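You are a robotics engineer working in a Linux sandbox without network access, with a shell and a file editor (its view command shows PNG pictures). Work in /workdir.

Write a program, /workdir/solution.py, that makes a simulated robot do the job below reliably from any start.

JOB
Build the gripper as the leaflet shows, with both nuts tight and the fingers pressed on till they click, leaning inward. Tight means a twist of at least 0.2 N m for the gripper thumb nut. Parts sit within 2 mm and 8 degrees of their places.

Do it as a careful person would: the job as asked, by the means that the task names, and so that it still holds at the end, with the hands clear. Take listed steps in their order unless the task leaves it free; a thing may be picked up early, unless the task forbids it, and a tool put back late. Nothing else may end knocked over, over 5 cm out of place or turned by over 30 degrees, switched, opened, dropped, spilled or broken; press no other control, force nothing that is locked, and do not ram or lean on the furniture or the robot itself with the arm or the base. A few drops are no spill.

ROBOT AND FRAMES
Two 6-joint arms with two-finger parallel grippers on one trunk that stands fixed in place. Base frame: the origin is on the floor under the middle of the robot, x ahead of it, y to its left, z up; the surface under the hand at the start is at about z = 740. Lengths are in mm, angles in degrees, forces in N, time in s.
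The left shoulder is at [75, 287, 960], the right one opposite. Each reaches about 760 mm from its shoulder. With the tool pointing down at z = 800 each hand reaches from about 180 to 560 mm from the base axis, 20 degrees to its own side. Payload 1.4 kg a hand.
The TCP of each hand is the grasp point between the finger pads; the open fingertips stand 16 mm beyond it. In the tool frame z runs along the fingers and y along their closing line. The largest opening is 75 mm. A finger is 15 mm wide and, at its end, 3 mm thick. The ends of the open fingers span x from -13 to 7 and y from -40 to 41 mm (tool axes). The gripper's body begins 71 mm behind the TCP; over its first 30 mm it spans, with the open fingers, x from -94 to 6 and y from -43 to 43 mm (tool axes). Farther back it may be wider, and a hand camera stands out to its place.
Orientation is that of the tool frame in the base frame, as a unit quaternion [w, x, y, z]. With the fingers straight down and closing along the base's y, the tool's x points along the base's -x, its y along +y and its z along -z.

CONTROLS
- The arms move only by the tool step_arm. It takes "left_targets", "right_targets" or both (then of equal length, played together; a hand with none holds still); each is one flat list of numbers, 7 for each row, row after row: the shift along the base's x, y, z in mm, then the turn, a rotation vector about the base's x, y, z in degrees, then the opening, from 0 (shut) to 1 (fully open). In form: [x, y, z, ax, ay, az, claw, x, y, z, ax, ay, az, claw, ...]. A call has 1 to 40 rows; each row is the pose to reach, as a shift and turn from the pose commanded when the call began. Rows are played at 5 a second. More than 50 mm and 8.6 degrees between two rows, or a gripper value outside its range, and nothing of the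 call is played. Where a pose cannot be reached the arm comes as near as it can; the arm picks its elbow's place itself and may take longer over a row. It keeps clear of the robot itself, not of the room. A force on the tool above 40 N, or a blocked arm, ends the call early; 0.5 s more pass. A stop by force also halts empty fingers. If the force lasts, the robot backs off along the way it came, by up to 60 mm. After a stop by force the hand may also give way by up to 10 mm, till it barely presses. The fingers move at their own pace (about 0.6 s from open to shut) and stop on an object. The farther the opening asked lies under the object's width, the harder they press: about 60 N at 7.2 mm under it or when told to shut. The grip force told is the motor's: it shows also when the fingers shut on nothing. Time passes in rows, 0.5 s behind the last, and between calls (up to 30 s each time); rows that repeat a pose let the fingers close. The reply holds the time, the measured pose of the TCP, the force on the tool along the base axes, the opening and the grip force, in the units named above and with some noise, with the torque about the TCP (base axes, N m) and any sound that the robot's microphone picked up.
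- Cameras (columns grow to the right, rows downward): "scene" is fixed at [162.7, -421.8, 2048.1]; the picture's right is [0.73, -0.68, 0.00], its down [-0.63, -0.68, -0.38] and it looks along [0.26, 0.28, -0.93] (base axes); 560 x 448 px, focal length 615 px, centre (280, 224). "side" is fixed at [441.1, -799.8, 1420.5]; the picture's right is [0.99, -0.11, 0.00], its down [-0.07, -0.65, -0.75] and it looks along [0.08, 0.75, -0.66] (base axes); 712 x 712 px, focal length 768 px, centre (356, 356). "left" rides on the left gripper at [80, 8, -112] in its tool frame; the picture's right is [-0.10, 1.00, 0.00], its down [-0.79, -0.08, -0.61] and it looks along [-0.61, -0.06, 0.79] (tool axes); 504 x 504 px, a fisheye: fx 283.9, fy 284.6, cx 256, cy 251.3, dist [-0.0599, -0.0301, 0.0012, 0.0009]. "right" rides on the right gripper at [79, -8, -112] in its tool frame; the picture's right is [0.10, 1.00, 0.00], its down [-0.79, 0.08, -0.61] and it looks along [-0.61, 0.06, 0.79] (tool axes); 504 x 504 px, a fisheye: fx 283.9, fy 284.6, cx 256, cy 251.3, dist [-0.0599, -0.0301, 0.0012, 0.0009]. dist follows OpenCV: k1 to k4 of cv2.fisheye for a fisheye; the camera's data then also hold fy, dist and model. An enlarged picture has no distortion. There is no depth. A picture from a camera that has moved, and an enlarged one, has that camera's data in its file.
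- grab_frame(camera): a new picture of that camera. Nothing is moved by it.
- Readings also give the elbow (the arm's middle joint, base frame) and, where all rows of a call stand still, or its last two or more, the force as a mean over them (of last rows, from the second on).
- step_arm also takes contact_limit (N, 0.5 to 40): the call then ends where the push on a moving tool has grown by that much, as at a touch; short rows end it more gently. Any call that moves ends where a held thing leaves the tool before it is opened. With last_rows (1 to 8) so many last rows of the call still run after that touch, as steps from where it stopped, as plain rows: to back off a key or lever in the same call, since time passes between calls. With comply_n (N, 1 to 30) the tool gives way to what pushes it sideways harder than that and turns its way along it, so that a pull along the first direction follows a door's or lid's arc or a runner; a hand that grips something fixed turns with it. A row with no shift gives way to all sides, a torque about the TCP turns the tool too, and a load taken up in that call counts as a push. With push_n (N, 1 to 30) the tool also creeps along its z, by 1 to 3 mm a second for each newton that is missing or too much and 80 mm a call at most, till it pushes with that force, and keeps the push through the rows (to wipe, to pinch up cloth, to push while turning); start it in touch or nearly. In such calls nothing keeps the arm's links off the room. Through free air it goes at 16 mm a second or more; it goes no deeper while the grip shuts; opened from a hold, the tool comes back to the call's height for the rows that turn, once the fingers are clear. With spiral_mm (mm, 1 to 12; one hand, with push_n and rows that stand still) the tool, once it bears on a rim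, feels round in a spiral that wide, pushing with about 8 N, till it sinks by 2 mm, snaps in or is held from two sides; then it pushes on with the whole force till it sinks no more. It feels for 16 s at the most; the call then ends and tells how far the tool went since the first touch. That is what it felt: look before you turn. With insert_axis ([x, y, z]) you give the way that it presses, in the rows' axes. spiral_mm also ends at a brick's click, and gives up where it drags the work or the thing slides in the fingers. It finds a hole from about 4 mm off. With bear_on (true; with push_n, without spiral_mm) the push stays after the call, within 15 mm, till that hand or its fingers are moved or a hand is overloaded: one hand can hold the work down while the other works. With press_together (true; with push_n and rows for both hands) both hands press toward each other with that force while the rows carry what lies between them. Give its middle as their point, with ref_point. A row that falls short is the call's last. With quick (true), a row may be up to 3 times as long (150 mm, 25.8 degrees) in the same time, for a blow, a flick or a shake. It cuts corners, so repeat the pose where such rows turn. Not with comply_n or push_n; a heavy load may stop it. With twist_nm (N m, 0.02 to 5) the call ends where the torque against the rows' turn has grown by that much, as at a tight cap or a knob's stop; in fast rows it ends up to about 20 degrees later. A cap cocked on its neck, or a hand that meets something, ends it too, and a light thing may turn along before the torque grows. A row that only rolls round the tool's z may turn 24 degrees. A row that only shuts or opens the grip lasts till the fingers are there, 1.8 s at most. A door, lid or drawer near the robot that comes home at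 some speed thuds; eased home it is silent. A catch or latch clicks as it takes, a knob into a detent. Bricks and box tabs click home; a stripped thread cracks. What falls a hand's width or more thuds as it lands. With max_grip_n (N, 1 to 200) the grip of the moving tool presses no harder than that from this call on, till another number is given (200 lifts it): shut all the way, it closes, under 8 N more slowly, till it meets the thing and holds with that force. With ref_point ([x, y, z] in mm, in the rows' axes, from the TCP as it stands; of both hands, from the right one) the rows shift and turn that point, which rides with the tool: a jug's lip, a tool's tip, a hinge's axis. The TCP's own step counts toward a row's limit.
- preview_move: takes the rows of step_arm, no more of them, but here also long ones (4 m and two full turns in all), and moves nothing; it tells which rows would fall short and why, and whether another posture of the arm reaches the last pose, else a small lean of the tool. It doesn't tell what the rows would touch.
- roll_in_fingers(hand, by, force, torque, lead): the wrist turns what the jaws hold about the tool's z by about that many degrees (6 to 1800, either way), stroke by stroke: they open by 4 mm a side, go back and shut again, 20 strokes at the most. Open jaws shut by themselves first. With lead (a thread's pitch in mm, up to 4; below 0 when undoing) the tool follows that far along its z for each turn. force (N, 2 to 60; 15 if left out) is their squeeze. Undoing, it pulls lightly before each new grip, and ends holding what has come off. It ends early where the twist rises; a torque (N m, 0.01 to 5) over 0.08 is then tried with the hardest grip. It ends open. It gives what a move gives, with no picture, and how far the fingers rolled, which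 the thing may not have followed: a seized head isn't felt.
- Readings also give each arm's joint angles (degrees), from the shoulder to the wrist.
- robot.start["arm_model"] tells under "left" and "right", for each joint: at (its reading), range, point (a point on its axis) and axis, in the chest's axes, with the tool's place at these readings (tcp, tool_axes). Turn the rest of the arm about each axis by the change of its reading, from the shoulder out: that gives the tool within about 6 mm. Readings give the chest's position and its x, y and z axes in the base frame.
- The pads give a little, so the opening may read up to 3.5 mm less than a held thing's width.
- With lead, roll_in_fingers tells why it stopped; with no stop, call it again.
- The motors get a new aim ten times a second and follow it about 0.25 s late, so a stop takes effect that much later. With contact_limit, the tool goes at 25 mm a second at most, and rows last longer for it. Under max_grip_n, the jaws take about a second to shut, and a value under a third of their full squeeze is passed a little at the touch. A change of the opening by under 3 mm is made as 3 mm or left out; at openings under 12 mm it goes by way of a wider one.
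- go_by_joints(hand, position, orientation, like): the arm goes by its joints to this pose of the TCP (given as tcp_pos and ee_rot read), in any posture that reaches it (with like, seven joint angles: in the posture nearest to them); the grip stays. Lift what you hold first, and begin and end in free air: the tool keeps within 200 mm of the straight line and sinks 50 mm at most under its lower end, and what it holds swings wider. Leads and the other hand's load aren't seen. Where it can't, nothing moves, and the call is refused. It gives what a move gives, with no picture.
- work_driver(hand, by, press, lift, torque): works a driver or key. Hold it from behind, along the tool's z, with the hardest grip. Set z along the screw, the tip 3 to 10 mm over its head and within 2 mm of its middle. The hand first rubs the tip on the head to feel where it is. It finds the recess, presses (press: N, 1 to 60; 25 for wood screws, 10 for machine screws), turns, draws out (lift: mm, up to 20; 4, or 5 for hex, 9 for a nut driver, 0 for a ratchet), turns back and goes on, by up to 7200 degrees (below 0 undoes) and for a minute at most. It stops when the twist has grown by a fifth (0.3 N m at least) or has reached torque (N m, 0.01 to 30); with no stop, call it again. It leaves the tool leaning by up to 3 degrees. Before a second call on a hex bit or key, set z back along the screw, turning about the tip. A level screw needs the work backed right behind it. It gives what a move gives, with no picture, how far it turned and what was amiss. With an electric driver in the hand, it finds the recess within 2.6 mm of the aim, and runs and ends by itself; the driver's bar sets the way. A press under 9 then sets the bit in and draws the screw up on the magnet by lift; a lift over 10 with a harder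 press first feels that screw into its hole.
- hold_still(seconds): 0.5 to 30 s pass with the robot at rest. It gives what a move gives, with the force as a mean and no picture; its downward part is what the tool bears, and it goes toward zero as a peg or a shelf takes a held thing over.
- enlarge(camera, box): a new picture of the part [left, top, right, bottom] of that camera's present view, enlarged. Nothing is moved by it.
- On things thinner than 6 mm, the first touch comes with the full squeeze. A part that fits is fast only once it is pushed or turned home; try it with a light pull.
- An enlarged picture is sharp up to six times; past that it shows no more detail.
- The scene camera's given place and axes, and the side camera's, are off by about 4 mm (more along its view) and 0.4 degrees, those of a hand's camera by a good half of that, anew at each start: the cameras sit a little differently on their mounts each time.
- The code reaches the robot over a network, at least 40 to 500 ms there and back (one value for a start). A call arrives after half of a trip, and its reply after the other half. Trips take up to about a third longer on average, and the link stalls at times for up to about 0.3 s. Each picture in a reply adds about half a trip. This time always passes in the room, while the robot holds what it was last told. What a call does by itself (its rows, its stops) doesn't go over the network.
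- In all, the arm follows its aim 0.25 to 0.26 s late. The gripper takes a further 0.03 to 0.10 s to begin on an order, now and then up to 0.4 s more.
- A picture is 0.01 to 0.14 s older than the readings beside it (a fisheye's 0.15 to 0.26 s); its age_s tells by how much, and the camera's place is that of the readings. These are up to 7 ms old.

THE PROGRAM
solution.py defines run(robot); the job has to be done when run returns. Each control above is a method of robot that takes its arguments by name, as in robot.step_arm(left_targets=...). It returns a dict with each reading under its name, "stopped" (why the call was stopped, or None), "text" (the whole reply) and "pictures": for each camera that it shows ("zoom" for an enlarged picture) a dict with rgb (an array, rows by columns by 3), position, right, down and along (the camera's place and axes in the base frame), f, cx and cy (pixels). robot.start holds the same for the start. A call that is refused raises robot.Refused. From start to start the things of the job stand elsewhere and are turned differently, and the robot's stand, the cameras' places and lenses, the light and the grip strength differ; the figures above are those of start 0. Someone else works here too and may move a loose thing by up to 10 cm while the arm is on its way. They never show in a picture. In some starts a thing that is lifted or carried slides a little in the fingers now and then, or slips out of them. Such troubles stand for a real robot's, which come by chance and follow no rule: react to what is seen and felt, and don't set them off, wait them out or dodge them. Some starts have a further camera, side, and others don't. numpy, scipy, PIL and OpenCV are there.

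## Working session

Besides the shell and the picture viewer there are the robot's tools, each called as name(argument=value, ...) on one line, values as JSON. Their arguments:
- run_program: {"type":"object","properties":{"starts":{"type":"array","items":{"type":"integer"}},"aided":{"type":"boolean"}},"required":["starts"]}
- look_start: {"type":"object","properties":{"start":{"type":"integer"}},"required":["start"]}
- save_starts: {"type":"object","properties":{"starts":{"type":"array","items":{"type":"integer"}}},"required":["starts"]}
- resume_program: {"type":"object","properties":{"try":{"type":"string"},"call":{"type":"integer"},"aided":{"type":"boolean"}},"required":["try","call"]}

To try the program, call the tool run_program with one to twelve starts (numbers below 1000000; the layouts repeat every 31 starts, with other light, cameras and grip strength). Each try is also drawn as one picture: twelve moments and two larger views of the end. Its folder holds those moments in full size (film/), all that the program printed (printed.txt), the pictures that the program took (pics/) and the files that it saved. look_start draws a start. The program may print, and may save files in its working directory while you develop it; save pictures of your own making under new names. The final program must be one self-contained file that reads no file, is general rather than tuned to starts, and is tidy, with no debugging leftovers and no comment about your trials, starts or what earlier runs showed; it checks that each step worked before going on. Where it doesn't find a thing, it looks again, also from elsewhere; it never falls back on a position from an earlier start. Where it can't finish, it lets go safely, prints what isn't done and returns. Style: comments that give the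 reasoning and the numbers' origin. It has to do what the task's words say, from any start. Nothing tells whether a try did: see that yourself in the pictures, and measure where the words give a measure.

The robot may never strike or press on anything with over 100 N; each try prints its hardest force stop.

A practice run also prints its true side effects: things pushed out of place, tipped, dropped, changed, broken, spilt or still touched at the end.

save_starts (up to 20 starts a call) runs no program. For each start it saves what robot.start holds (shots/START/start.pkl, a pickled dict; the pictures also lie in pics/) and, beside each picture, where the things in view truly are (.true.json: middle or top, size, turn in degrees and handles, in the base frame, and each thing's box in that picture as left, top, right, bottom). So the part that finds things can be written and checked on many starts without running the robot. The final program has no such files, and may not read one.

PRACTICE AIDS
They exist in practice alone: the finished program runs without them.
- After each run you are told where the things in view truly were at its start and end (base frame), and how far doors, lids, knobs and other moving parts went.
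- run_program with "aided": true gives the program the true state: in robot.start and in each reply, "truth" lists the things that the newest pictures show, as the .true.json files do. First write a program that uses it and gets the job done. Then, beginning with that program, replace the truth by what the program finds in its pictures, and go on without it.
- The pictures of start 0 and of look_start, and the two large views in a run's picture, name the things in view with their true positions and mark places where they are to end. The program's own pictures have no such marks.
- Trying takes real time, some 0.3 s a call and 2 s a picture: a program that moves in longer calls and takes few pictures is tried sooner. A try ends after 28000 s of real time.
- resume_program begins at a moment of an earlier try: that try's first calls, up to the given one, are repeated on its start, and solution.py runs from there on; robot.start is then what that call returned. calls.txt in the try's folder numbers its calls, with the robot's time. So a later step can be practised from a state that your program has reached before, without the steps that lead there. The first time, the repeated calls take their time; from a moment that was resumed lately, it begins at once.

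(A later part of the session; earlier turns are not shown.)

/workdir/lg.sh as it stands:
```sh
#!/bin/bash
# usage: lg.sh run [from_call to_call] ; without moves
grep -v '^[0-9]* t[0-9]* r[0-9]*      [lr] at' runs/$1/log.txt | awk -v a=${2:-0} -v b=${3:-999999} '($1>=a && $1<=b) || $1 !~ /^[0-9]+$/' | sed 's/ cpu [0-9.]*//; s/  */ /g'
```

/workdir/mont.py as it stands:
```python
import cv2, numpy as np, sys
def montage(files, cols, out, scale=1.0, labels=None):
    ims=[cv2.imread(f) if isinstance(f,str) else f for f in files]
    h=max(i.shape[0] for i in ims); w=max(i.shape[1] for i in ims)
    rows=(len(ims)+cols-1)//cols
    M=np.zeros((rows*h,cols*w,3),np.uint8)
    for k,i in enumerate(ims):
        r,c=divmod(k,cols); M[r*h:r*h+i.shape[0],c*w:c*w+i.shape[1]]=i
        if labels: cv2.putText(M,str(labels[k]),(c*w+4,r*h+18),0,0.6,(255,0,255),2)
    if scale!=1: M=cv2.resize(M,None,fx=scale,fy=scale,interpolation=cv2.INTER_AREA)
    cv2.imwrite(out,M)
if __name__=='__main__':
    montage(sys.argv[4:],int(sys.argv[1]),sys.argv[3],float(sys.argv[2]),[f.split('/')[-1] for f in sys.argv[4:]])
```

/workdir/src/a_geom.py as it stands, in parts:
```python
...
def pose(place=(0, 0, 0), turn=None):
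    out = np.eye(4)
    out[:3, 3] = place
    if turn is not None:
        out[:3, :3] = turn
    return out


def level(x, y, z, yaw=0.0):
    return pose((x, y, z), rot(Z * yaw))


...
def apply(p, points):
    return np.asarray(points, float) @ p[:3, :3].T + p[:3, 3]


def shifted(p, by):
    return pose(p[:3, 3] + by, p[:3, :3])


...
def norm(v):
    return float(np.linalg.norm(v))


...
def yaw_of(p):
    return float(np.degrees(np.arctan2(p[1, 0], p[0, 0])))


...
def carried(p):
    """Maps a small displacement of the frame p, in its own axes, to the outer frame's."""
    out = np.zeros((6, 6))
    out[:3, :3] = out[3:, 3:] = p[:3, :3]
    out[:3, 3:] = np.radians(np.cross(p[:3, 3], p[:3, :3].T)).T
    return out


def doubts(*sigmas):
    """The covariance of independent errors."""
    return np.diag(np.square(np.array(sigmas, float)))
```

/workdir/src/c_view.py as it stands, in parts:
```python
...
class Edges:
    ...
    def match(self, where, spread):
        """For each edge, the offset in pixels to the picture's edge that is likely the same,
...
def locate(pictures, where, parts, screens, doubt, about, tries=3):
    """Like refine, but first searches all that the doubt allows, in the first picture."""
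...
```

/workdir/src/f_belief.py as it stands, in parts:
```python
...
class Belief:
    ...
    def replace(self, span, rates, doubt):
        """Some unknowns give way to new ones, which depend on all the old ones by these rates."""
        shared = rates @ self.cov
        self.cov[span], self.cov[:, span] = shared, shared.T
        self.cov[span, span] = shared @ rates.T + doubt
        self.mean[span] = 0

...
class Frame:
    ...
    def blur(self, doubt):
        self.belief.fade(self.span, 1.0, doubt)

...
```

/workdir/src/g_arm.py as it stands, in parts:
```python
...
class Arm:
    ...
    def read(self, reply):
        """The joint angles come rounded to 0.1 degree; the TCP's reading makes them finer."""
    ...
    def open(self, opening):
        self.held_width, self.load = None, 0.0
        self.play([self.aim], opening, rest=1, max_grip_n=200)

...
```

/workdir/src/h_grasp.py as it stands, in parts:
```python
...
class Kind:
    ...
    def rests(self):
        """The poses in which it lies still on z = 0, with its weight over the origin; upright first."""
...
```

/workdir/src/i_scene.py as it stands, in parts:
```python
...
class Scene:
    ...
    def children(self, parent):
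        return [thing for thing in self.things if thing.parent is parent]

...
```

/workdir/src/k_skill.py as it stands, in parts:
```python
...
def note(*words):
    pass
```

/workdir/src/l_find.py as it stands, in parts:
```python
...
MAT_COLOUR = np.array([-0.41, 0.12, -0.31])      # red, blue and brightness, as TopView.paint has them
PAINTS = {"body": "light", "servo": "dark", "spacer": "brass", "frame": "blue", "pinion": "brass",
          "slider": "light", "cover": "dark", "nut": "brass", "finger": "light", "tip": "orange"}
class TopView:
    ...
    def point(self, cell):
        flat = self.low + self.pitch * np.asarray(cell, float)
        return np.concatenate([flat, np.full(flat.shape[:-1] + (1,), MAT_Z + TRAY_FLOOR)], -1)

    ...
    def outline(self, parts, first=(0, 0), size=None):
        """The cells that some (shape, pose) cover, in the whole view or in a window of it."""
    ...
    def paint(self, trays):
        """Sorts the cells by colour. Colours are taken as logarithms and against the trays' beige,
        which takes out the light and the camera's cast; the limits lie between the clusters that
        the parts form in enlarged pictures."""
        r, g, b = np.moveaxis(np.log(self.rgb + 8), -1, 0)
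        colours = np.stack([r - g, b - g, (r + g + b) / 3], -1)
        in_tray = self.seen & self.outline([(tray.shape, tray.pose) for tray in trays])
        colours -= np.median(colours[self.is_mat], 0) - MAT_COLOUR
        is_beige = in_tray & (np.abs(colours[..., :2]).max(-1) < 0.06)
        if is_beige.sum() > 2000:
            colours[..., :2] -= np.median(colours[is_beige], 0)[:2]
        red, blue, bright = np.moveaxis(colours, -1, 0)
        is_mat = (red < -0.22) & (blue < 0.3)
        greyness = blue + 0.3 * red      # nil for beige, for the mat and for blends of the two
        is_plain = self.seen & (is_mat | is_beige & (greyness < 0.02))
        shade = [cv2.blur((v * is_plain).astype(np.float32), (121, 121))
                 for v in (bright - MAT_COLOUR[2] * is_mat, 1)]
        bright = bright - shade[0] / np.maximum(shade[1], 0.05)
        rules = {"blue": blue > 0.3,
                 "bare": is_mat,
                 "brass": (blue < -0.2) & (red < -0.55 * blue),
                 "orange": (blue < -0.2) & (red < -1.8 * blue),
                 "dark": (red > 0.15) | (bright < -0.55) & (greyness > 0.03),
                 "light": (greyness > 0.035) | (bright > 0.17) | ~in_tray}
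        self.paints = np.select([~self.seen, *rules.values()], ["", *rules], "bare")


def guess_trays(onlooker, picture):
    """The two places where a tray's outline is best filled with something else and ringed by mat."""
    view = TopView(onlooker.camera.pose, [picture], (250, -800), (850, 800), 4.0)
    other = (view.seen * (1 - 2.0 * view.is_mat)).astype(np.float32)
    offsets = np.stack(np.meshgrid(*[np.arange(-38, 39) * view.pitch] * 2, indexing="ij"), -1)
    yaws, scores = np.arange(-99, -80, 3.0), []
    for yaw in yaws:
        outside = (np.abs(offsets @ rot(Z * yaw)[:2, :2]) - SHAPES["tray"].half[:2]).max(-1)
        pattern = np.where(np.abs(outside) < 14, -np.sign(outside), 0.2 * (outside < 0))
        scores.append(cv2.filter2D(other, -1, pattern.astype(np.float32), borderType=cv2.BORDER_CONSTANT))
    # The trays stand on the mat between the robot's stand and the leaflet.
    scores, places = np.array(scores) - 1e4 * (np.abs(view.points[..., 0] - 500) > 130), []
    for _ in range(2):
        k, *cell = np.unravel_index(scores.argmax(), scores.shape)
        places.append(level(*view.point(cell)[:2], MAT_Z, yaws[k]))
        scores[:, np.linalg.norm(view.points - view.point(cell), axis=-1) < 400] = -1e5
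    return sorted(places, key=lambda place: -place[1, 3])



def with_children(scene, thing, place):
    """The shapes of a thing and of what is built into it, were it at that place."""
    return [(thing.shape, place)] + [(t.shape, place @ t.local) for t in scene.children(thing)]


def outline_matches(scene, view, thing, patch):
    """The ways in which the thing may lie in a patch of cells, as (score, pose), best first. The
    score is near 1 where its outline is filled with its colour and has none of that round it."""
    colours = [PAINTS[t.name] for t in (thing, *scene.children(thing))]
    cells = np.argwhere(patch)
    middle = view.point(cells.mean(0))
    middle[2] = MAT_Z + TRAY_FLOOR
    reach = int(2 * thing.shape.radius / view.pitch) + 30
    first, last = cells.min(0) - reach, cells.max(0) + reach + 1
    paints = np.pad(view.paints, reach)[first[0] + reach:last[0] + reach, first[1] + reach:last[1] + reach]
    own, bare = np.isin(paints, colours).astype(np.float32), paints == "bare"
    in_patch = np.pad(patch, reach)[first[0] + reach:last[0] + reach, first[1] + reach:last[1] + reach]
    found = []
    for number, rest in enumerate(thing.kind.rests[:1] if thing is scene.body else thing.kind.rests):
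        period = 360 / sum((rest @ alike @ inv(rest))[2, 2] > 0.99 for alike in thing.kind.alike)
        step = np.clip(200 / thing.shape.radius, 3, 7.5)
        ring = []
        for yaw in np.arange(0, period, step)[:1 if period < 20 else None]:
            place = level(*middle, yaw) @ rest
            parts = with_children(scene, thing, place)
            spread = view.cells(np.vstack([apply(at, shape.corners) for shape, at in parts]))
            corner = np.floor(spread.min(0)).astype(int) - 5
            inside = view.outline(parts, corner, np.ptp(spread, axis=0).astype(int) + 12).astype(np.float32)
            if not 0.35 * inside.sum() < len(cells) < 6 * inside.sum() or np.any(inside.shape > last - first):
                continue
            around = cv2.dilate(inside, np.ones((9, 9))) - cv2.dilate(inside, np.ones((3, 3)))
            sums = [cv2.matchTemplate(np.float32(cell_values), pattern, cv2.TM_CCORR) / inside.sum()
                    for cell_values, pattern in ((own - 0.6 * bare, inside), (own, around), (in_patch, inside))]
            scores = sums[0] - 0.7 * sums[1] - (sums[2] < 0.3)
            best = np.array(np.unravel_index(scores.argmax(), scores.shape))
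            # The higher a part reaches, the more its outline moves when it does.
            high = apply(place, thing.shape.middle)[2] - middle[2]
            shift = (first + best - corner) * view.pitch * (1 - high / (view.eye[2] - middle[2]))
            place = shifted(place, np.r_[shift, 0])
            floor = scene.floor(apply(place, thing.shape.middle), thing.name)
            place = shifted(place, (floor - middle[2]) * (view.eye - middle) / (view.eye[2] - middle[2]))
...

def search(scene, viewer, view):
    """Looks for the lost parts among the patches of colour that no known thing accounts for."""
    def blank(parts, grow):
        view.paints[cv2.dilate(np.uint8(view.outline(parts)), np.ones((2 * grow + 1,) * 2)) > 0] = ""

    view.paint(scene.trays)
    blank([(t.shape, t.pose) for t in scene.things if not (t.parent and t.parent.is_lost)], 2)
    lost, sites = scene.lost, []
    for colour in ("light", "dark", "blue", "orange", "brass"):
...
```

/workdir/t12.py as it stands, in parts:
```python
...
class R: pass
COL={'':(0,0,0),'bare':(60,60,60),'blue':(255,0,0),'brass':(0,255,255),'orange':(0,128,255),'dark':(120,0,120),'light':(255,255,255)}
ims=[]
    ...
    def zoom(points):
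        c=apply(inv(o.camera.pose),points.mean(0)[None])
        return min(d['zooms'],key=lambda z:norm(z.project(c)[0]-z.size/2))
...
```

View /workdir/pics/m.png

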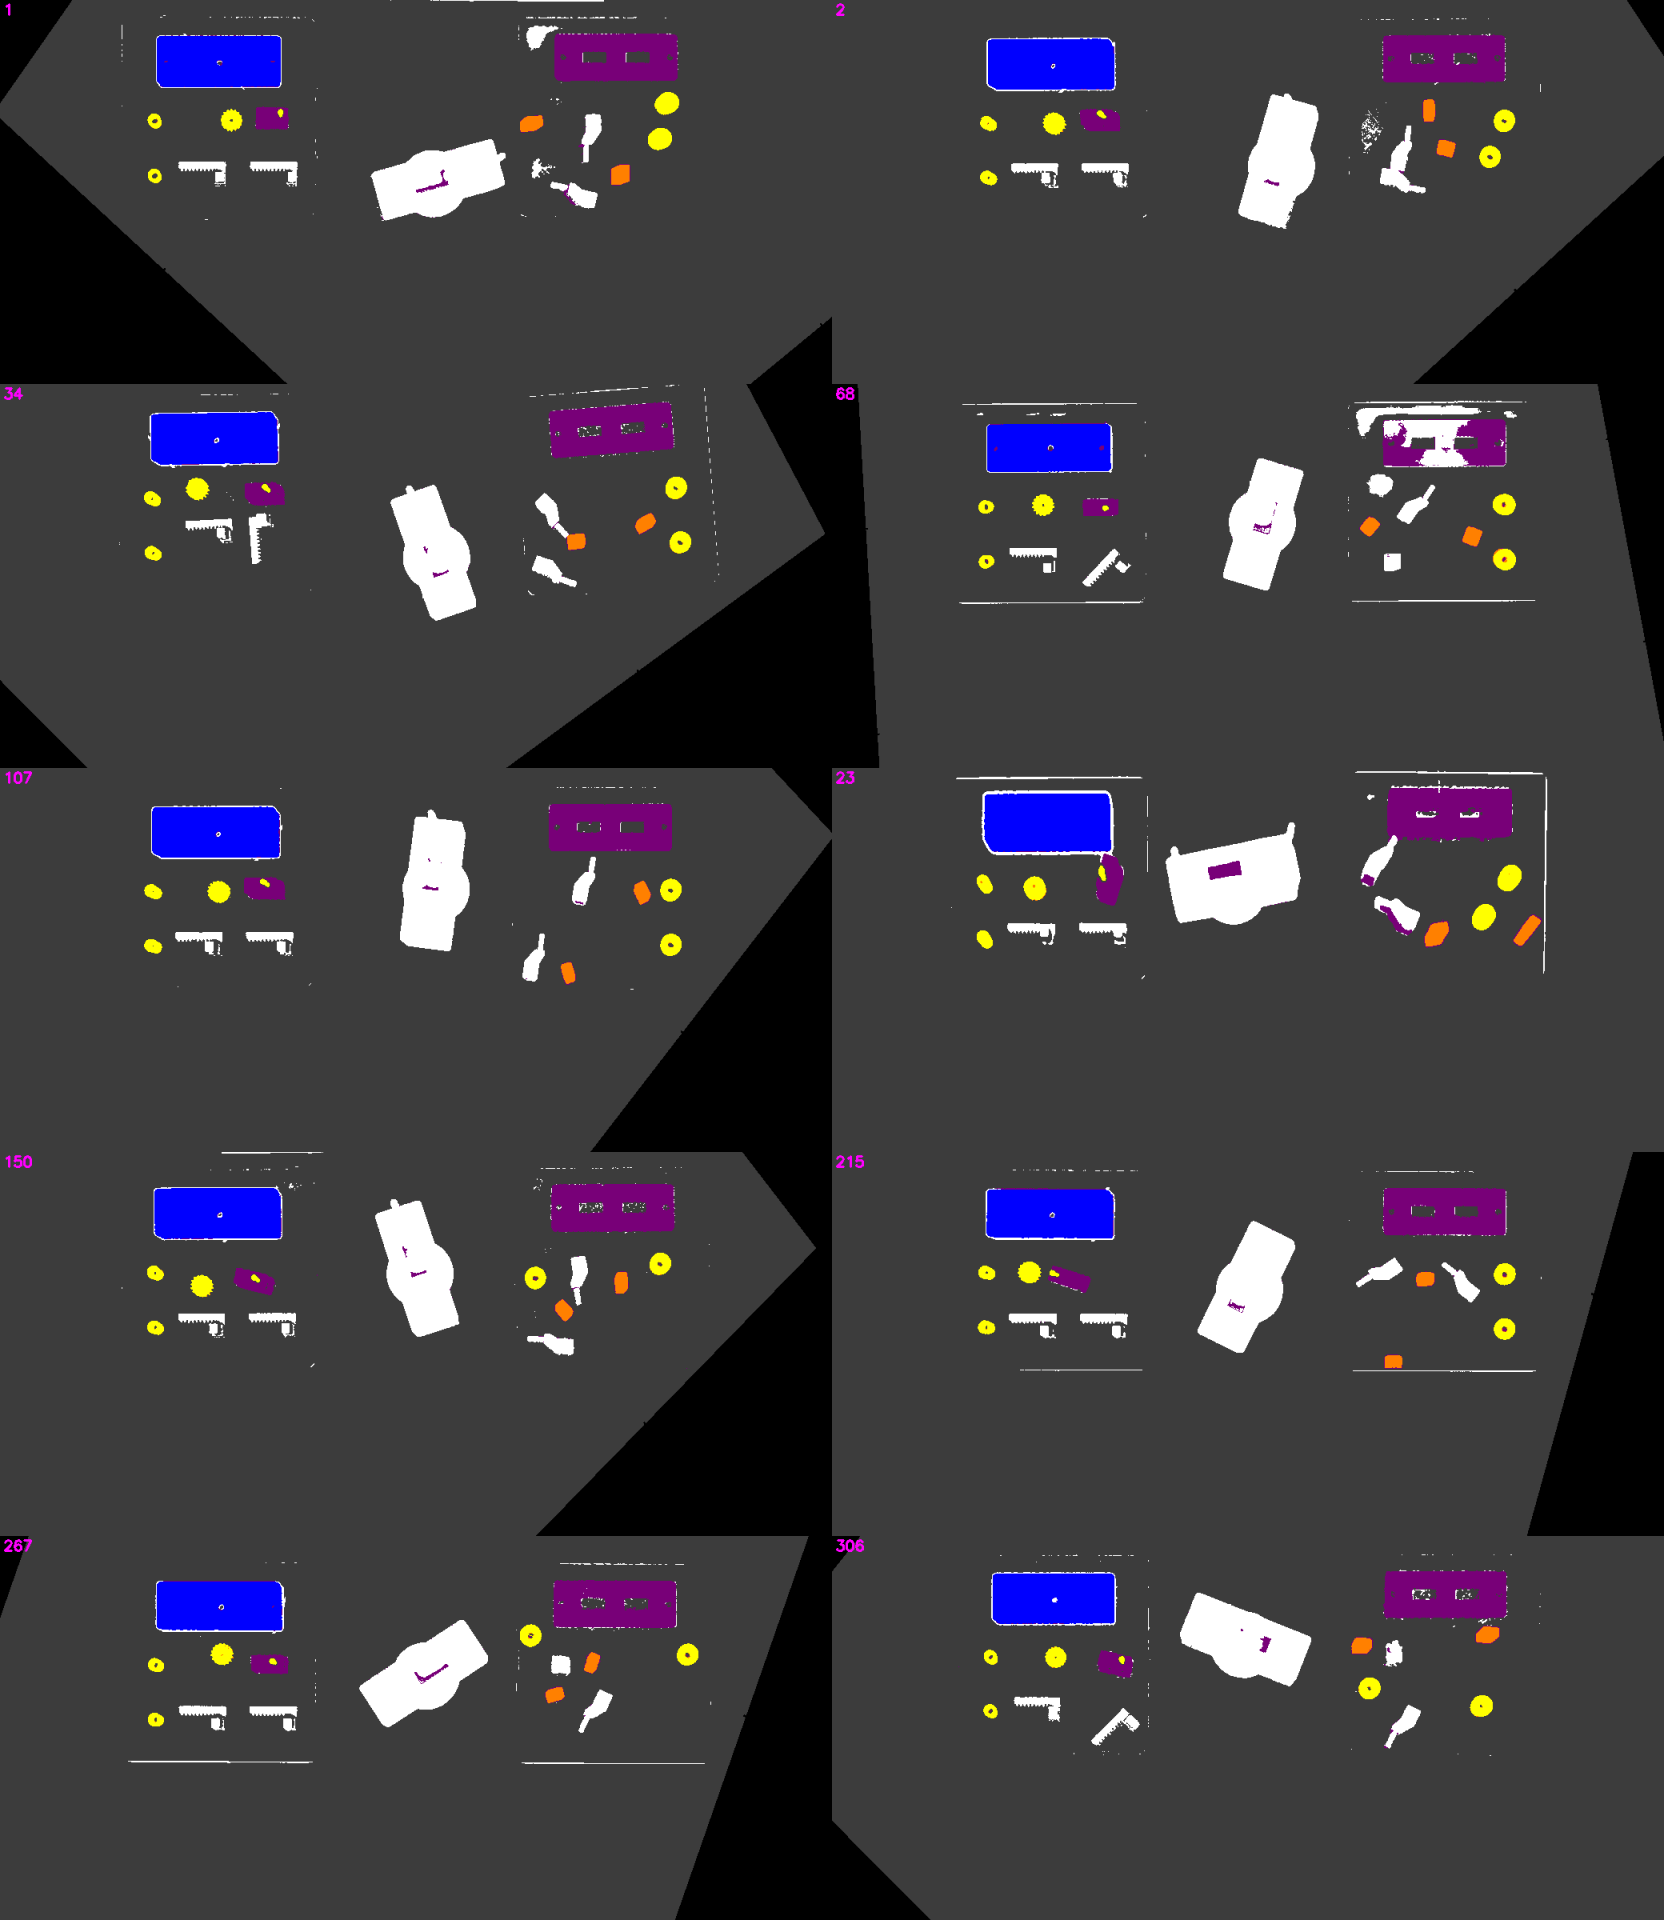

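```bash
cd /workdir; python - <<'E'
p='src/l_find.py'; s=open(p).read()
a=s.index("        is_plain = self.seen"); b=s.index("def guess_trays")
s=s[:a]+'''        # The light falls off across the table; shadows are left out of the reckoning of that.
        is_plain = is_lit = self.seen & (is_mat | is_beige & (greyness < 0.02))
        plain = bright - MAT_COLOUR[2] * is_mat
        for _ in range(3):
            total, share = (cv2.blur(np.float32(v * is_lit), (201, 201)) for v in (plain, 1))
            light = total / np.maximum(share, 0.01)
            is_lit = is_plain & (plain > light - 0.05)
        bright = bright - light
        rules = {"blue": blue > 0.3,
                 "mat": is_mat,
                 "brass": (blue < -0.2) & (red < -0.55 * blue),
                 "orange": (blue < -0.2) & (red < -1.8 * blue),
                 "dark": (red > 0.15) | (bright < -0.5) & (greyness > 0.03),
                 "light": (greyness > 0.035) | (bright > 0.12) & (greyness > 0.015) | ~in_tray}
        self.paints = np.select([~self.seen, *rules.values()], ["", *rules], "beige")


'''+s[b:]
a=s.index("def with_children"); b=s.index("def search")
s=s[:a]+'''def with_children(scene, thing, place):
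    """The shapes of a thing and of what is built into it, were it at that place."""
    return [(thing.shape, place)] + [(t.shape, inv(thing.pose) @ t.pose) and (t.shape, place @ t.local)
                                     for t in scene.children(thing)]


def outline_matches(scene, view, thing, patch):
    """The ways in which the thing may lie in a patch of cells, as (score, pose). The score is near
    1 where its outline is filled with its colour, has none of that round it and covers the patch."""
    cells = np.argwhere(patch)
    middle = view.point(cells.mean(0))
    reach = int(2 * thing.shape.radius / view.pitch) + 30
    first, last = cells.min(0) - reach, cells.max(0) + reach + 1
    paints, patch = (np.pad(a, reach)[first[0] + reach:last[0] + reach, first[1] + reach:last[1] + reach]
                     for a in (view.paints, patch))
    own = np.isin(paints, [PAINTS[t.name] for t in (thing, *scene.children(thing))])
    # A slider's shaded sides look like the tray.
    filling = own - 0.6 * (paints == "mat") - (0.1 if thing.name == "slider" else 0.6) * (paints == "beige")
    found = []
    for rest in thing.kind.rests[:1 if thing is scene.body else None]:
        period = 360 / sum((rest @ alike @ inv(rest))[2, 2] > 0.99 for alike in thing.kind.alike)
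        ring = []
        for yaw in np.arange(0, period, min(200 / thing.shape.radius, 7.5) if period > 20 else period):
            place = level(*middle, yaw) @ rest
            parts = with_children(scene, thing, place)
            spread = view.cells(np.vstack([apply(at, shape.corners) for shape, at in parts]))
            corner, size = np.floor(spread.min(0)).astype(int) - 5, np.ptp(spread, axis=0).astype(int) + 12
            inside = np.float32(view.outline(parts, corner, np.minimum(size, last - first)))
            if not 0.3 * inside.sum() < len(cells) < 5 * inside.sum():
                continue
            around = cv2.dilate(inside, np.ones((9, 9))) - cv2.dilate(inside, np.ones((3, 3)))
            filled, spilled, covered = (cv2.matchTemplate(np.float32(values), pattern, cv2.TM_CCORR)
                                        for values, pattern in ((filling, inside), (own, around), (patch, inside)))
            scores = 0.6 * (filled - 0.7 * spilled) / inside.sum() + 0.4 * covered / len(cells)
            best = np.unravel_index(scores.argmax(), scores.shape)
            # Along the line of sight to the height of what it lies on.
            sight = view.eye - apply(place, thing.shape.middle)
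            place = shifted(place, np.r_[first + best - corner, 0] * view.pitch * sight[2] / (view.eye - middle)[2])
            floor = scene.floor(apply(place, thing.shape.middle), thing.name)
            ring.append((scores.max(), shifted(place, sight / sight[2] * (floor - middle[2]))))
        peaks = [match for k, match in enumerate(ring)
                 if match[0] >= max(ring[k - 1][0], ring[(k + 1) % len(ring)][0], 0.4)]
        found += sorted(peaks, key=lambda match: -match[0])[:int(np.ceil(period / 70))]
    return found


def examine(scene, viewer, view, things, patch):
    """What a patch may be. Tells an enlarged picture of it, and for some names (merit, pose)."""
    matches = [(score, thing, place) for thing in things
               for score, place in outline_matches(scene, view, thing, patch)]
    if not matches:
        return None, {}
    matches.sort(key=lambda match: -match[0])
    top, thing, place = matches[0]
    middle, radius = apply(place, thing.shape.middle), thing.shape.radius
    picture = viewer.zoom(middle + (radius + 12) * np.vstack([np.eye(3), -np.eye(3)]))
    merits = {}
    for score, thing, place in matches[:16]:
        if score > top - 0.25 and norm(apply(place, thing.shape.middle) - middle) < radius:
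            axes = carried(pose(turn=place[:3, :3].T))
            doubt = axes @ doubts(2, 2, 0.3, 0.3, 0.3, 200 / thing.shape.radius) @ axes.T
            fit = locate([picture], inv(viewer.camera.pose) @ place, with_children(scene, thing, np.eye(4)),
                         [], doubt, thing.shape.middle)
            note("    hyp", thing.name, score, fit.quality, fit.count, place[:3, 3], place[2, :3], yaw_of(place))
            # Where it is hard to tell, a part is taken to stand upright, as nearly all come.
            merit = fit.quality + 0.5 * score + 0.05 * (place[2, 2] > 0.99)
            if fit.quality > 0.4 and merit > merits.get(thing.name, (0.8,))[0]:
                merits[thing.name] = merit, viewer.camera.pose @ fit.where
    return picture, merits


'''+s[b:]
s=s.replace('''[(t.shape, inv(thing.pose) @ t.pose) and (t.shape, place @ t.local)
                                     for t in scene.children(thing)]''','''[(t.shape, place @ t.local) for t in scene.children(thing)]''')
open(p,'w').write(s)
E
sed -i "s/'bare':(60,60,60)/'mat':(0,60,0),'beige':(60,60,60)/" t12.py; rm -f log.txt; python t12.py
cat > fl.py <<'E'
import sys,re
# best and runner-up per patch
cur=None; out=[]
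for l in open(sys.argv[1] if len(sys.argv)>1 else 'log.txt'):
    w=l.replace('[',' ').replace(']',' ').split()[3:]
    if not w: continue
    if w[0]=='START': out.append(['START',w[1]])
    elif w[0]=='patch': cur=['patch',w[1],w[2],w[3],w[4],[]]; out.append(cur)
    elif w[0]=='hyp': cur[-1].append((float(w[3])+0.5*float(w[2])+0.05*(float(w[10])>0.99),w[1],w[2],w[3],'up' if float(w[10])>0.99 else 'dn' if float(w[10])<-0.99 else 'side',w[11]))
for o in out:
    if o[0]=='START': print(*o)
    elif o[-1]:
        h=sorted(o[-1],reverse=True)
        riv=[x for x in h[1:] if x[1]!=h[0][1] or x[4]!=h[0][4] or 30<abs((float(x[5])-float(h[0][5])+180)%360-180)<(150 if x[1] in('tip','cover','frame') else 999)]
        if h[0][0]<0.95 or (riv and h[0][0]-riv[0][0]<0.1): print('  ',o[1],o[2],o[3],o[4],' | '.join('%.2f %s s%s q%s %s %s'%x for x in [h[0]]+riv[:1]))
E
python fl.py
```

```text
1 20s lost [] off [0.48 4.08] bod 1/0 ser 0/0 spa 1/4 spa 1/0 fra 1/0 pin 1/0 sli 1/0 sli 1/0 cov 1/0 nut 0/3 nut 0/3 fin 1/0 fin 0/0 tip 0/0 tip 0/2
2 20s lost [] off [-1.52  1.52] bod 0/0 ser 1/0 spa 3/7 spa 3/6 fra 2/0 pin 2/0 sli 1/0 sli 2/0 cov 1/0 nut 1/6 nut 1/2 fin 1/0 fin 1/1 tip 1/0 tip 1/0
34 17s lost [] off [ 2.35 -0.99] bod 0/0 ser 1/0 spa 2/0 spa 2/3 fra 2/0 pin 1/0 sli 2/0 sli 1/0 cov 1/0 nut 1/1 nut 1/1 fin 1/0 fin 1/0 tip 1/0 tip 0/1
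68 16s lost [] off [2.46 0.67] bod 0/0 ser 1/0 spa 2/5 spa 1/6 fra 1/0 pin 1/0 sli 1/0 sli 1/0 cov 2/0 nut 2/6 nut 2/7 fin 2/0 fin 1/0 tip 2/1 tip 1/0
107 16s lost [] off [-2.29 -1.86] bod 0/0 ser 0/0 spa 1/1 spa 1/2 fra 1/0 pin 1/0 sli 1/0 sli 1/0 cov 0/0 nut 0/3 nut 0/0 fin 1/1 fin 1/0 tip 0/0 tip 0/1
23 22s lost [] off [ 3.27 -3.56] bod 0/0 ser 1/0 spa 1/3 spa 1/6 fra 1/0 pin 1/0 sli 1/1 sli 1/0 cov 2/0 nut 2/3 nut 2/6 fin 1/0 fin 1/1 tip 2/0 tip 2/0
150 18s lost [] off [-0.16 -2.56] bod 1/0 ser 1/0 spa 2/7 spa 2/2 fra 1/0 pin 1/0 sli 1/0 sli 1/0 cov 2/0 nut 1/6 nut 1/7 fin 1/1 fin 1/0 tip 1/0 tip 1/0
215 17s lost [] off [1.06 0.62] bod 0/0 ser 1/1 spa 1/5 spa 1/0 fra 1/0 pin 1/0 sli 0/0 sli 1/0 cov 2/0 nut 2/0 nut 2/0 fin 2/0 fin 2/1 tip 1/0 tip 1/0
267 15s lost [] off [-10.28   1.95] bod 0/0 ser 0/1 spa 0/5 spa 1/2 fra 0/0 pin 0/0 sli 0/0 sli 0/0 cov 2/0 nut 2/6 nut 1/2 fin 1/1 fin 1/0 tip 1/0 tip 1/0
306 16s lost [] off [-0.74 -7.12] bod 0/0 ser 1/1 spa 3/3 spa 3/4 fra 2/0 pin 2/0 sli 1/1 sli 2/0 cov 1/0 nut 1/3 nut 1/4 fin 1/0 fin 1/0 tip 2/1 tip 3/1
START 1
   light 10439.00 475.05 -121.79 1.28 body s0.92 q0.77 up -74.85 | 1.19 body s0.92 q0.68 up 105.53
   light 671.00 539.45 -314.00 0.92 finger s0.68 q0.58 side -93.90 | 0.62 finger s0.72 q0.21 up -112.47
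   dark 8228.00 628.94 -343.32 1.12 cover s0.87 q0.64 up 90.91 | 1.06 cover s0.87 q0.63 dn -89.09
   blue 9772.00 623.73 153.12 1.37 frame s0.98 q0.83 up 90.51 | 1.27 frame s0.98 q0.78 dn -89.49
START 2
   light 10137.00 499.10 -86.24 1.18 body s0.91 q0.67 up -16.48 | 1.10 body s0.91 q0.60 up 163.90
   light 1653.00 491.91 -235.81 1.03 finger s0.62 q0.72 side -13.45 | 0.94 finger s0.67 q0.60 side 86.64
   dark 8172.00 627.03 -290.19 1.08 cover s0.87 q0.60 up 90.91 | 1.03 cover s0.87 q0.60 dn -89.09
   dark 1150.00 549.44 139.31 1.21 servo s0.77 q0.77 up -97.55 | 1.11 servo s0.77 q0.67 up 81.65
START 34
   dark 8418.00 643.03 -337.37 1.17 cover s0.89 q0.67 up 93.37 | 1.11 cover s0.89 q0.67 dn -86.63
   dark 1192.00 562.29 95.69 1.21 servo s0.79 q0.76 up -91.72 | 1.13 servo s0.79 q0.68 up 87.48
   blue 9909.00 632.36 158.55 1.35 frame s0.96 q0.82 up 90.51 | 1.25 frame s0.96 q0.77 dn -89.49
START 68
   light 10147.00 525.20 -117.64 1.28 body s0.95 q0.76 up 163.90 | 1.19 body s0.95 q0.66 up -16.48
   dark 8066.00 626.90 -345.05 1.28 cover s0.88 q0.79 up 90.91 | 1.23 cover s0.88 q0.79 dn -89.09
   dark 894.00 546.52 85.31 1.20 servo s0.83 q0.73 up -91.72 | 1.10 servo s0.83 q0.64 up 93.31
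START 107
   light 10601.00 554.94 -26.53 1.23 body s0.93 q0.71 up 172.88 | 1.16 body s0.92 q0.65 up -7.50
   dark 8249.00 626.02 -246.43 1.19 cover s0.88 q0.70 up 90.91 | 1.13 cover s0.88 q0.69 dn -89.09
START 23
   light 13368.00 561.24 13.18 1.26 body s0.91 q0.75 up -79.34 | 1.18 body s0.91 q0.67 up 101.04
   dark 9724.00 644.11 -255.81 1.22 cover s0.95 q0.70 up 90.91 | 1.19 cover s0.95 q0.71 dn -89.09
   dark 1473.00 559.88 168.76 1.25 servo s0.77 q0.81 up 169.13 | 1.16 servo s0.76 q0.73 up -10.07
   blue 11226.00 632.43 246.67 1.39 frame s0.98 q0.85 up 90.51 | 1.29 frame s0.98 q0.80 dn -89.49
   orange 586.00 497.55 -352.46 1.26 tip s0.90 q0.76 up 52.50 | 1.25 tip s0.89 q0.80 side -127.50
START 150
   light 10563.00 554.28 -101.83 1.26 body s0.94 q0.74 up -162.42 | 1.18 body s0.94 q0.66 up 17.96
   dark 8377.00 630.67 -345.19 1.10 cover s0.89 q0.61 up 90.91 | 1.05 cover s0.89 q0.61 dn -89.09
   dark 1079.00 538.37 102.86 1.20 servo s0.79 q0.75 up -109.22 | 1.13 servo s0.79 q0.68 up 75.82
START 215
   light 10562.00 530.52 -97.94 1.26 body s0.94 q0.74 up -25.46 | 1.17 body s0.94 q0.65 up 152.68
   dark 8266.00 625.74 -343.36 1.20 cover s0.88 q0.71 up 90.91 | 1.16 cover s0.88 q0.72 dn -89.09
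START 267
   dark 8258.00 615.03 -141.71 1.23 cover s0.89 q0.73 up 90.91 | 1.18 cover s0.89 q0.73 dn -89.09
START 306
   light 10648.00 568.99 -2.22 1.13 body s0.92 q0.62 up 67.36 | 1.04 body s0.92 q0.53 up -110.78
   light 419.00 552.13 -191.40 0.93 finger s0.68 q0.54 up -62.96 | 0.66 slider s0.57 q0.32 up -82.99
   dark 8261.00 627.28 -254.72 1.14 cover s0.88 q0.65 up 90.91 | 1.09 cover s0.88 q0.65 dn -89.09
   dark 1040.00 539.71 159.00 1.19 servo s0.81 q0.73 up -103.39 | 1.09 servo s0.81 q0.64 up 75.82
   orange 502.00 576.92 -307.06 1.12 tip s0.85 q0.65 up 7.50 | 1.11 tip s0.80 q0.66 up 135.00
```

```bash
cd /workdir; ./lg.sh 023_start11 | grep -E "PLAN|touched|BUILT|NUT|stroke |more|press|STOP|TEXT|EXC" | grep -v CHECK | cut -c1-150 | awk '/more/{m++; if(m%2) next} {print}' | head -150
```

```text
12 t30 r19 PLAN body right cost 0.83 width 58.00 goal 1 tilt 0.00 0.00
71 t97 r67 PLAN servo left cost 3.29 width 20.00 goal 0 tilt 0.00 0.02
134 t171 r126 touched servo [2.18 -1.63 23.58 -0.57 -1.06 -0.00]
155 t193 r145 touched servo [-0.04 -0.23 4.02 0.11 -0.40 -0.31]
164 t201 r153 BUILT servo [-0.14 0.29 -0.04 0.37 -0.24 0.07]
164 t201 r153 PLAN spacer left cost 1.77 width 16.00 goal 19 tilt 0.00 0.09
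228 t273 r215 touched spacer [-0.55 -0.74 0.89 -0.12 0.59 -0.32]
237 t281 r221 BUILT spacer [-0.17 -0.25 -0.04 -0.10 -0.12 -0.06]
237 t281 r221 PLAN spacer left cost 1.77 width 16.00 goal 5 tilt 0.00 0.12
307 t357 r285 touched spacer [-0.13 0.61 0.31 -0.09 0.95 -0.06]
316 t365 r291 BUILT spacer [-0.02 0.33 -0.03 -0.00 -0.14 0.02]
316 t365 r292 PLAN frame left cost 6.79 width 6.60 goal 1 tilt 4.00 4.04
368 t428 r351 touched frame [0.26 -0.39 35.22 -0.34 0.32 1.90]
386 t447 r373 touched frame [0.30 0.02 0.98 -0.23 -0.46 1.26]
395 t455 r380 BUILT frame [0.07 -0.05 0.05 -0.00 -0.38 0.40]
395 t455 r380 PLAN pinion left cost 0.08 width 26.50 goal 11 tilt 0.00 0.40
452 t520 r442 touched pinion [0.27 0.13 0.38 -0.40 -0.24 -0.07]
461 t528 r450 BUILT pinion [0.24 -0.02 0.08 0.08 0.02 0.02]
461 t528 r450 PLAN slider left cost 0.07 width 12.00 goal 0 tilt 0.00 0.35
525 t598 r509 touched slider [-0.01 0.51 -0.26 0.00 -0.41 0.03]
534 t606 r516 BUILT slider [-0.29 0.27 0.18 -0.17 0.01 -0.24]
534 t606 r516 PLAN slider left cost 0.03 width 12.00 goal 0 tilt 0.00 0.15
593 t677 r590 touched slider [1.04 -1.64 -0.22 -0.67 -0.33 -0.11]
602 t685 r599 BUILT slider [-0.01 -0.48 0.15 0.03 0.33 0.28]
602 t685 r605 PLAN cover right cost 26.23 width 21.50 goal None tilt 7.00 7.00
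648 t751 r651 PLAN cover right cost 0.93 width 58.00 goal 1 tilt 0.01 0.12
711 t819 r732 touched cover [0.15 -0.30 3.48 2.90 -0.42 -0.52]
720 t827 r741 BUILT cover [-0.19 0.74 0.35 1.84 -0.25 -0.37]
720 t827 r741 PLAN nut right cost 0.05 width 25.30 goal 2 tilt 0.00 0.27
785 t905 r808 touched nut [-0.50 -0.29 -2.29 0.12 0.31 0.49]
797 t928 r836 NUT [-0.00 -0.04 6.03] body [323.36 -7.61] -89.93 58.00
798 t933 r845 stroke False 223.06 430.93 0.12 [2.90 3.70 2.00] [-4.27 2.20 24.88]
809 t947 r858 NUT [-0.01 -0.10 5.08] body [322.67 -6.54] -89.87 57.50
810 t953 r872 stroke False 223.70 654.63 0.13 [2.90 1.00 4.90] [-3.97 1.64 24.26]
826 t972 r886 NUT [-0.02 -0.14 4.29] body [323.17 -7.55] -89.84 57.80
827 t977 r897 stroke False 223.92 878.56 0.09 [3.60 4.10 3.10] [-4.95 5.55 21.28]
837 t991 r908 NUT [-0.03 -0.18 3.70] body [323.75 -7.39] -88.95 58.00
838 t996 r919 stroke False 223.37 1101.93 0.10 [4.30 1.20 1.80] [-4.41 1.81 22.74]
848 t1010 r931 NUT [-0.04 -0.21 2.72] body [323.36 -6.97] -89.13 57.80
849 t1015 r942 stroke False 223.24 1325.17 0.12 [3.90 3.90 1.70] [-4.16 2.12 22.58]
860 t1030 r952 NUT [-0.04 -0.25 1.82] body [322.45 -6.03] -88.96 58.10
861 t1034 r962 stroke False 223.87 1549.04 0.11 [4.80 2.20 3.40] [-3.80 0.90 21.08]
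875 t1052 r975 NUT [-0.05 -0.27 1.15] body [324.25 -7.53] -89.04 58.10
876 t1057 r987 stroke False 223.50 1772.54 0.11 [0.40 1.20 2.30] [-4.93 3.62 17.11]
891 t1076 r1003 NUT [-0.05 -0.29 0.19] body [323.22 -6.76] -88.87 58.00
892 t1081 r1021 stroke False 223.49 1996.03 0.11 [5.10 3.70 1.00] [-4.03 1.81 18.31]
903 t1096 r1035 NUT [-0.05 -0.30 -0.21] body [323.76 -6.59] -88.94 58.20
904 t1101 r1052 STOP stopped in row 17 (right hand): the torque grew by the amount asked; the commanded pose is now the measured one
904 t1101 r1052 stroke True 192.53 2188.56 -0.15 [-3.10 -2.00 -0.60] [-5.93 0.65 18.99]
915 t1115 r1064 NUT [-0.05 -0.30 -0.52] body [324.60 -7.49] -89.32 57.90
917 t1117 r1068 more 3.14 0.20 [-3.50 -3.60 1.00]
919 t1119 r1073 more 3.38 0.17 [-3.40 -2.40 2.10]
921 t1121 r1078 more 3.02 0.34 [-2.70 -3.50 2.00]
923 t1123 r1084 more 2.28 0.43 [-1.90 -3.70 1.20]
925 t1125 r1090 more 2.57 0.60 [-3.00 -5.00 -0.60]
933 t1132 r1098 NUT END body [324.52 -7.72] -89.44
933 t1132 r1098 PLAN nut right cost 2.64 width 25.30 goal 6 tilt 0.00 0.43
996 t1208 r1178 touched nut [-0.45 0.11 0.96 -0.50 -0.72 0.72]
1008 t1231 r1211 NUT [-0.00 0.01 8.08] body [322.99 -5.26] -90.02 58.00
1009 t1236 r1222 stroke False 223.17 430.98 0.08 [4.00 4.50 3.10] [-3.89 4.18 29.28]
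1021 t1252 r1234 NUT [0.00 0.01 7.84] body [322.98 -5.99] -90.18 58.00
1022 t1256 r1245 stroke False 222.99 653.97 0.10 [6.00 6.20 2.70] [-2.45 3.76 26.58]
1033 t1271 r1256 NUT [0.00 0.03 7.17] body [321.95 -5.14] -90.33 57.90
1034 t1276 r1268 stroke False 222.97 876.94 0.10 [4.20 3.20 3.20] [-2.56 3.82 28.52]
1046 t1292 r1280 NUT [0.00 0.04 6.59] body [322.04 -5.03] -90.55 57.90
1047 t1296 r1292 stroke False 223.06 1100.00 0.09 [0.50 -0.90 2.70] [-1.57 4.45 26.11]
1063 t1316 r1305 NUT [-0.01 0.06 5.70] body [322.38 -5.84] -91.87 58.40
1064 t1321 r1316 stroke False 223.55 1323.56 0.09 [5.40 7.70 1.10] [-2.33 3.87 22.26]
1075 t1335 r1326 NUT [-0.01 0.08 4.93] body [321.97 -4.30] -92.30 58.00
1076 t1340 r1339 stroke False 223.40 1546.96 0.11 [4.60 5.10 2.80] [-1.48 2.84 23.96]
1089 t1357 r1353 NUT [-0.02 0.10 4.16] body [321.40 -4.48] -92.89 58.10
1090 t1362 r1368 stroke False 223.68 1770.64 0.11 [4.30 5.50 3.10] [-0.54 1.72 23.81]
1106 t1381 r1383 NUT [-0.02 0.11 3.37] body [321.28 -4.35] -93.20 57.90
1107 t1386 r1399 stroke False 223.62 1994.26 0.12 [-1.50 -0.70 2.20] [-0.44 1.89 18.85]
1118 t1401 r1417 NUT [-0.02 0.13 2.60] body [321.50 -3.62] -93.97 57.90
1119 t1406 r1432 STOP stopped in row 17 (right hand): the torque grew by the amount asked; the commanded pose is now the measured one
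1119 t1406 r1432 stroke True 194.42 2188.68 -0.08 [-2.40 -2.90 -1.50] [-4.30 1.99 20.63]
1130 t1420 r1445 NUT [-0.03 0.15 1.87] body [321.65 -4.29] -94.16 57.50
1132 t1422 r1449 more 2.74 0.31 [-3.20 -8.60 -0.20]
1134 t1424 r1455 more 3.37 0.17 [-3.00 -6.50 0.60]
1136 t1426 r1461 more 2.71 0.32 [-0.20 -0.70 0.60]
1138 t1428 r1466 more 2.88 0.41 [-2.50 -6.20 0.20]
1140 t1430 r1471 more 2.83 0.51 [-2.20 -8.40 -0.30]
1148 t1437 r1479 NUT END body [321.19 -4.29] -94.52
1148 t1437 r1480 PLAN finger right cost 20.05 width 6.00 goal None tilt 40.00 50.00
1203 t1503 r1526 PLAN finger right cost 0.05 width 20.00 goal 0 tilt 0.02 0.23
1268 t1573 r1607 touched finger [-0.07 0.73 -0.94 0.24 -0.05 0.28]
1269 t1574 r1610 press 9.70 [0.29 0.57 -1.45 0.22 -0.06 0.14] 19.10
1270 t1575 r1613 press 11.20 [0.09 -0.16 -2.90 0.20 -0.26 0.04] 19.10
1271 t1576 r1615 press 11.50 [0.21 -0.30 -3.09 0.22 -0.52 -0.01] 19.10
1272 t1577 r1617 press 12.70 [0.14 -0.10 -3.43 0.28 -0.54 0.05] 19.10
1273 t1578 r1620 press 14.80 [0.11 -0.13 -3.66 0.27 -0.56 0.04] 19.10
1274 t1579 r1622 TEXT heard: snap
1274 t1579 r1622 press 16.20 [-0.02 0.14 -4.69 0.32 -0.63 0.02] 19.10
1275 t1580 r1625 press 18.40 [-0.05 0.31 -4.91 0.34 -0.65 0.02] 19.10
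1276 t1581 r1627 press 19.40 [0.12 0.32 -5.08 0.36 -0.67 0.02] 19.10
1277 t1582 r1629 press 19.90 [0.07 0.42 -5.37 0.37 -0.67 0.01] 19.10
1278 t1583 r1632 press 20.80 [0.20 0.45 -5.64 0.39 -0.69 -0.01] 19.10
1279 t1584 r1634 press 24.30 [-0.22 0.34 -5.87 0.35 -0.65 0.04] 19.10
1280 t1585 r1636 press 25.90 [0.02 0.34 -6.00 0.32 -0.74 0.05] 19.10
1281 t1586 r1639 press 27.20 [-0.07 0.50 -6.23 0.32 -0.76 -0.04] 19.10
1282 t1587 r1641 press 29.10 [-0.47 0.23 -6.74 0.26 -0.71 0.07] 19.10
1283 t1588 r1644 press 28.50 [-0.57 -0.52 -9.47 -0.04 -0.48 -0.02] 19.10
1284 t1589 r1646 press 30.30 [-0.95 -0.69 -10.68 -0.12 -0.41 -0.03] 19.10
1285 t1589 r1648 touched finger [-0.16 0.06 -9.38 -0.24 -0.33 0.37]
1294 t1598 r1660 BUILT finger [0.40 -0.34 -0.12 0.05 -0.37 0.58]
1294 t1598 r1660 PLAN finger right cost 1.35 width 20.00 goal 0 tilt 0.00 0.12
1369 t1684 r1770 touched finger [0.86 0.03 2.50 0.93 -0.28 -0.35]
1370 t1686 r1773 press 10.00 [1.50 0.12 2.10 0.99 -0.35 -0.55] 19.10
1371 t1686 r1776 press 11.40 [1.44 0.02 1.25 1.27 -0.54 -0.55] 19.10
1372 t1688 r1778 press 12.90 [1.44 -0.02 0.82 1.32 -0.58 -0.54] 19.10
1373 t1688 r1780 TEXT heard: snap
1373 t1688 r1780 press 13.00 [1.45 -0.15 -0.19 1.41 -0.62 -0.57] 19.10
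1374 t1689 r1782 press 15.00 [1.81 -0.31 -0.38 1.50 -0.70 -0.62] 19.10
1375 t1690 r1785 press 15.70 [1.76 -0.33 -0.78 1.74 -0.97 -0.58] 19.10
1376 t1691 r1787 press 17.90 [1.53 0.02 -0.94 1.76 -0.99 -0.57] 19.10
1377 t1692 r1789 press 17.90 [1.21 0.20 -1.31 1.75 -0.99 -0.53] 19.10
1378 t1693 r1791 press 19.90 [1.24 0.44 -1.53 1.77 -1.03 -0.51] 19.10
1379 t1694 r1793 press 19.80 [1.09 0.39 -1.67 1.73 -1.01 -0.50] 19.10
1380 t1695 r1796 press 20.80 [0.97 0.47 -2.01 1.60 -0.93 -0.46] 19.10
1381 t1696 r1798 press 21.70 [0.79 0.71 -2.16 1.59 -0.95 -0.43] 19.10
1382 t1697 r1801 press 23.10 [0.86 0.66 -2.40 1.60 -0.94 -0.46] 19.10
1383 t1698 r1804 press 27.10 [0.96 0.58 -2.58 1.53 -1.00 -0.41] 19.10
1384 t1699 r1807 press 26.00 [0.72 0.66 -3.28 1.41 -0.83 -0.41] 19.10
1385 t1700 r1810 press 27.70 [0.61 0.33 -3.66 1.34 -0.80 -0.42] 19.10
1386 t1701 r1812 press 31.20 [0.02 -0.48 -4.95 1.17 -0.66 -0.43] 19.10
1387 t1701 r1814 touched finger [0.81 -2.38 -4.33 -0.02 -0.35 -0.65]
1396 t1710 r1824 BUILT finger [0.48 0.05 0.02 0.05 -0.52 -0.04]
1396 t1710 r1824 PLAN tip right cost 2.56 width 20.80 goal 1 tilt 10.00 9.88
1469 t1793 r1956 touched tip [0.32 0.92 -2.12 -1.56 -0.57 0.06]
1470 t1794 r1962 press 13.50 [1.05 1.15 -2.75 -1.48 -0.54 -0.19] 20.80
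1471 t1795 r1966 press 16.40 [1.28 1.30 -3.08 -1.46 -0.55 -0.21] 20.80
1472 t1796 r1970 press 19.40 [1.42 1.31 -3.35 -1.41 -0.56 -0.35] 20.80
1473 t1797 r1973 press 20.90 [1.56 1.07 -4.70 -1.29 -0.68 -0.41] 20.80
1474 t1797 r1975 touched tip [0.44 0.98 -2.60 -2.61 -0.63 -0.25]
1483 t1806 r1988 BUILT tip [0.10 -0.13 -0.03 0.59 -0.01 -0.08]
1483 t1806 r1988 PLAN tip right cost 7.91 width 13.00 goal 0 tilt 20.00 19.69
1544 t1872 r2063 touched tip [0.01 1.03 19.85 0.13 0.38 0.71]
1552 t1882 r2092 touched tip [1.51 1.33 19.42 0.50 -0.53 0.92]
1560 t1891 r2121 touched tip [1.79 1.15 19.19 0.93 -0.86 0.23]
1569 t1902 r2158 touched tip [2.89 1.44 19.38 0.44 -8.87 -0.28]
1580 t1914 r2198 touched tip [2.85 1.13 19.00 0.95 -1.44 -0.59]
1593 t1929 r2242 touched tip [3.76 -0.21 6.35 1.73 -1.68 0.12]
1594 t1930 r2246 press 14.20 [4.01 -0.11 5.60 1.75 -1.74 0.13] 12.50
1595 t1931 r2248 press 16.60 [3.97 -0.07 4.61 1.80 -1.76 0.14] 12.50
1596 t1932 r2251 press 17.70 [4.00 -0.36 2.68 1.91 -1.85 0.05] 12.50
1597 t1933 r2253 press 18.60 [4.08 -0.21 1.55 1.98 -1.90 0.10] 12.50
1598 t1934 r2256 press 20.90 [4.04 -0.34 -0.15 2.12 -1.99 0.08] 12.50
1599 t1934 r2257 touched tip [3.51 0.09 1.57 1.95 -3.90 0.02]
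1608 t1942 r2269 BUILT tip [-0.28 -0.54 1.05 0.76 -6.07 1.03]
```

```bash
cd /workdir; ls runs/023_start11; ls runs/023_start11/film | head -30; du -sh runs; df -h . | tail -1; tail -5 runs/023_start11/calls.txt; ls runs/023_start11/pics | wc -l; ls runs/023_start11/pics | tail -4
```

```text
calls.txt
ck
film
film.png
joints.txt
log.txt
ov
pics
printed.txt
solution.py
00_0s.png
01_54s.png
02_117s.png
03_184s.png
04_293s.png
05_445s.png
06_682s.png
07_840s.png
08_1036s.png
09_1283s.png
10_1660s.png
11_1950s.png
1.5G	runs
/dev/vda        252G  3.1G   79G   4% /
1605 1941.3 s step_arm
1606 1942.5 s step_arm
1607 1942.8 s enlarge
1608 1943.2 s enlarge
1609 1950.3 s step_arm
402
992_zoom.json
992_zoom.png
994_zoom.json
994_zoom.png
```

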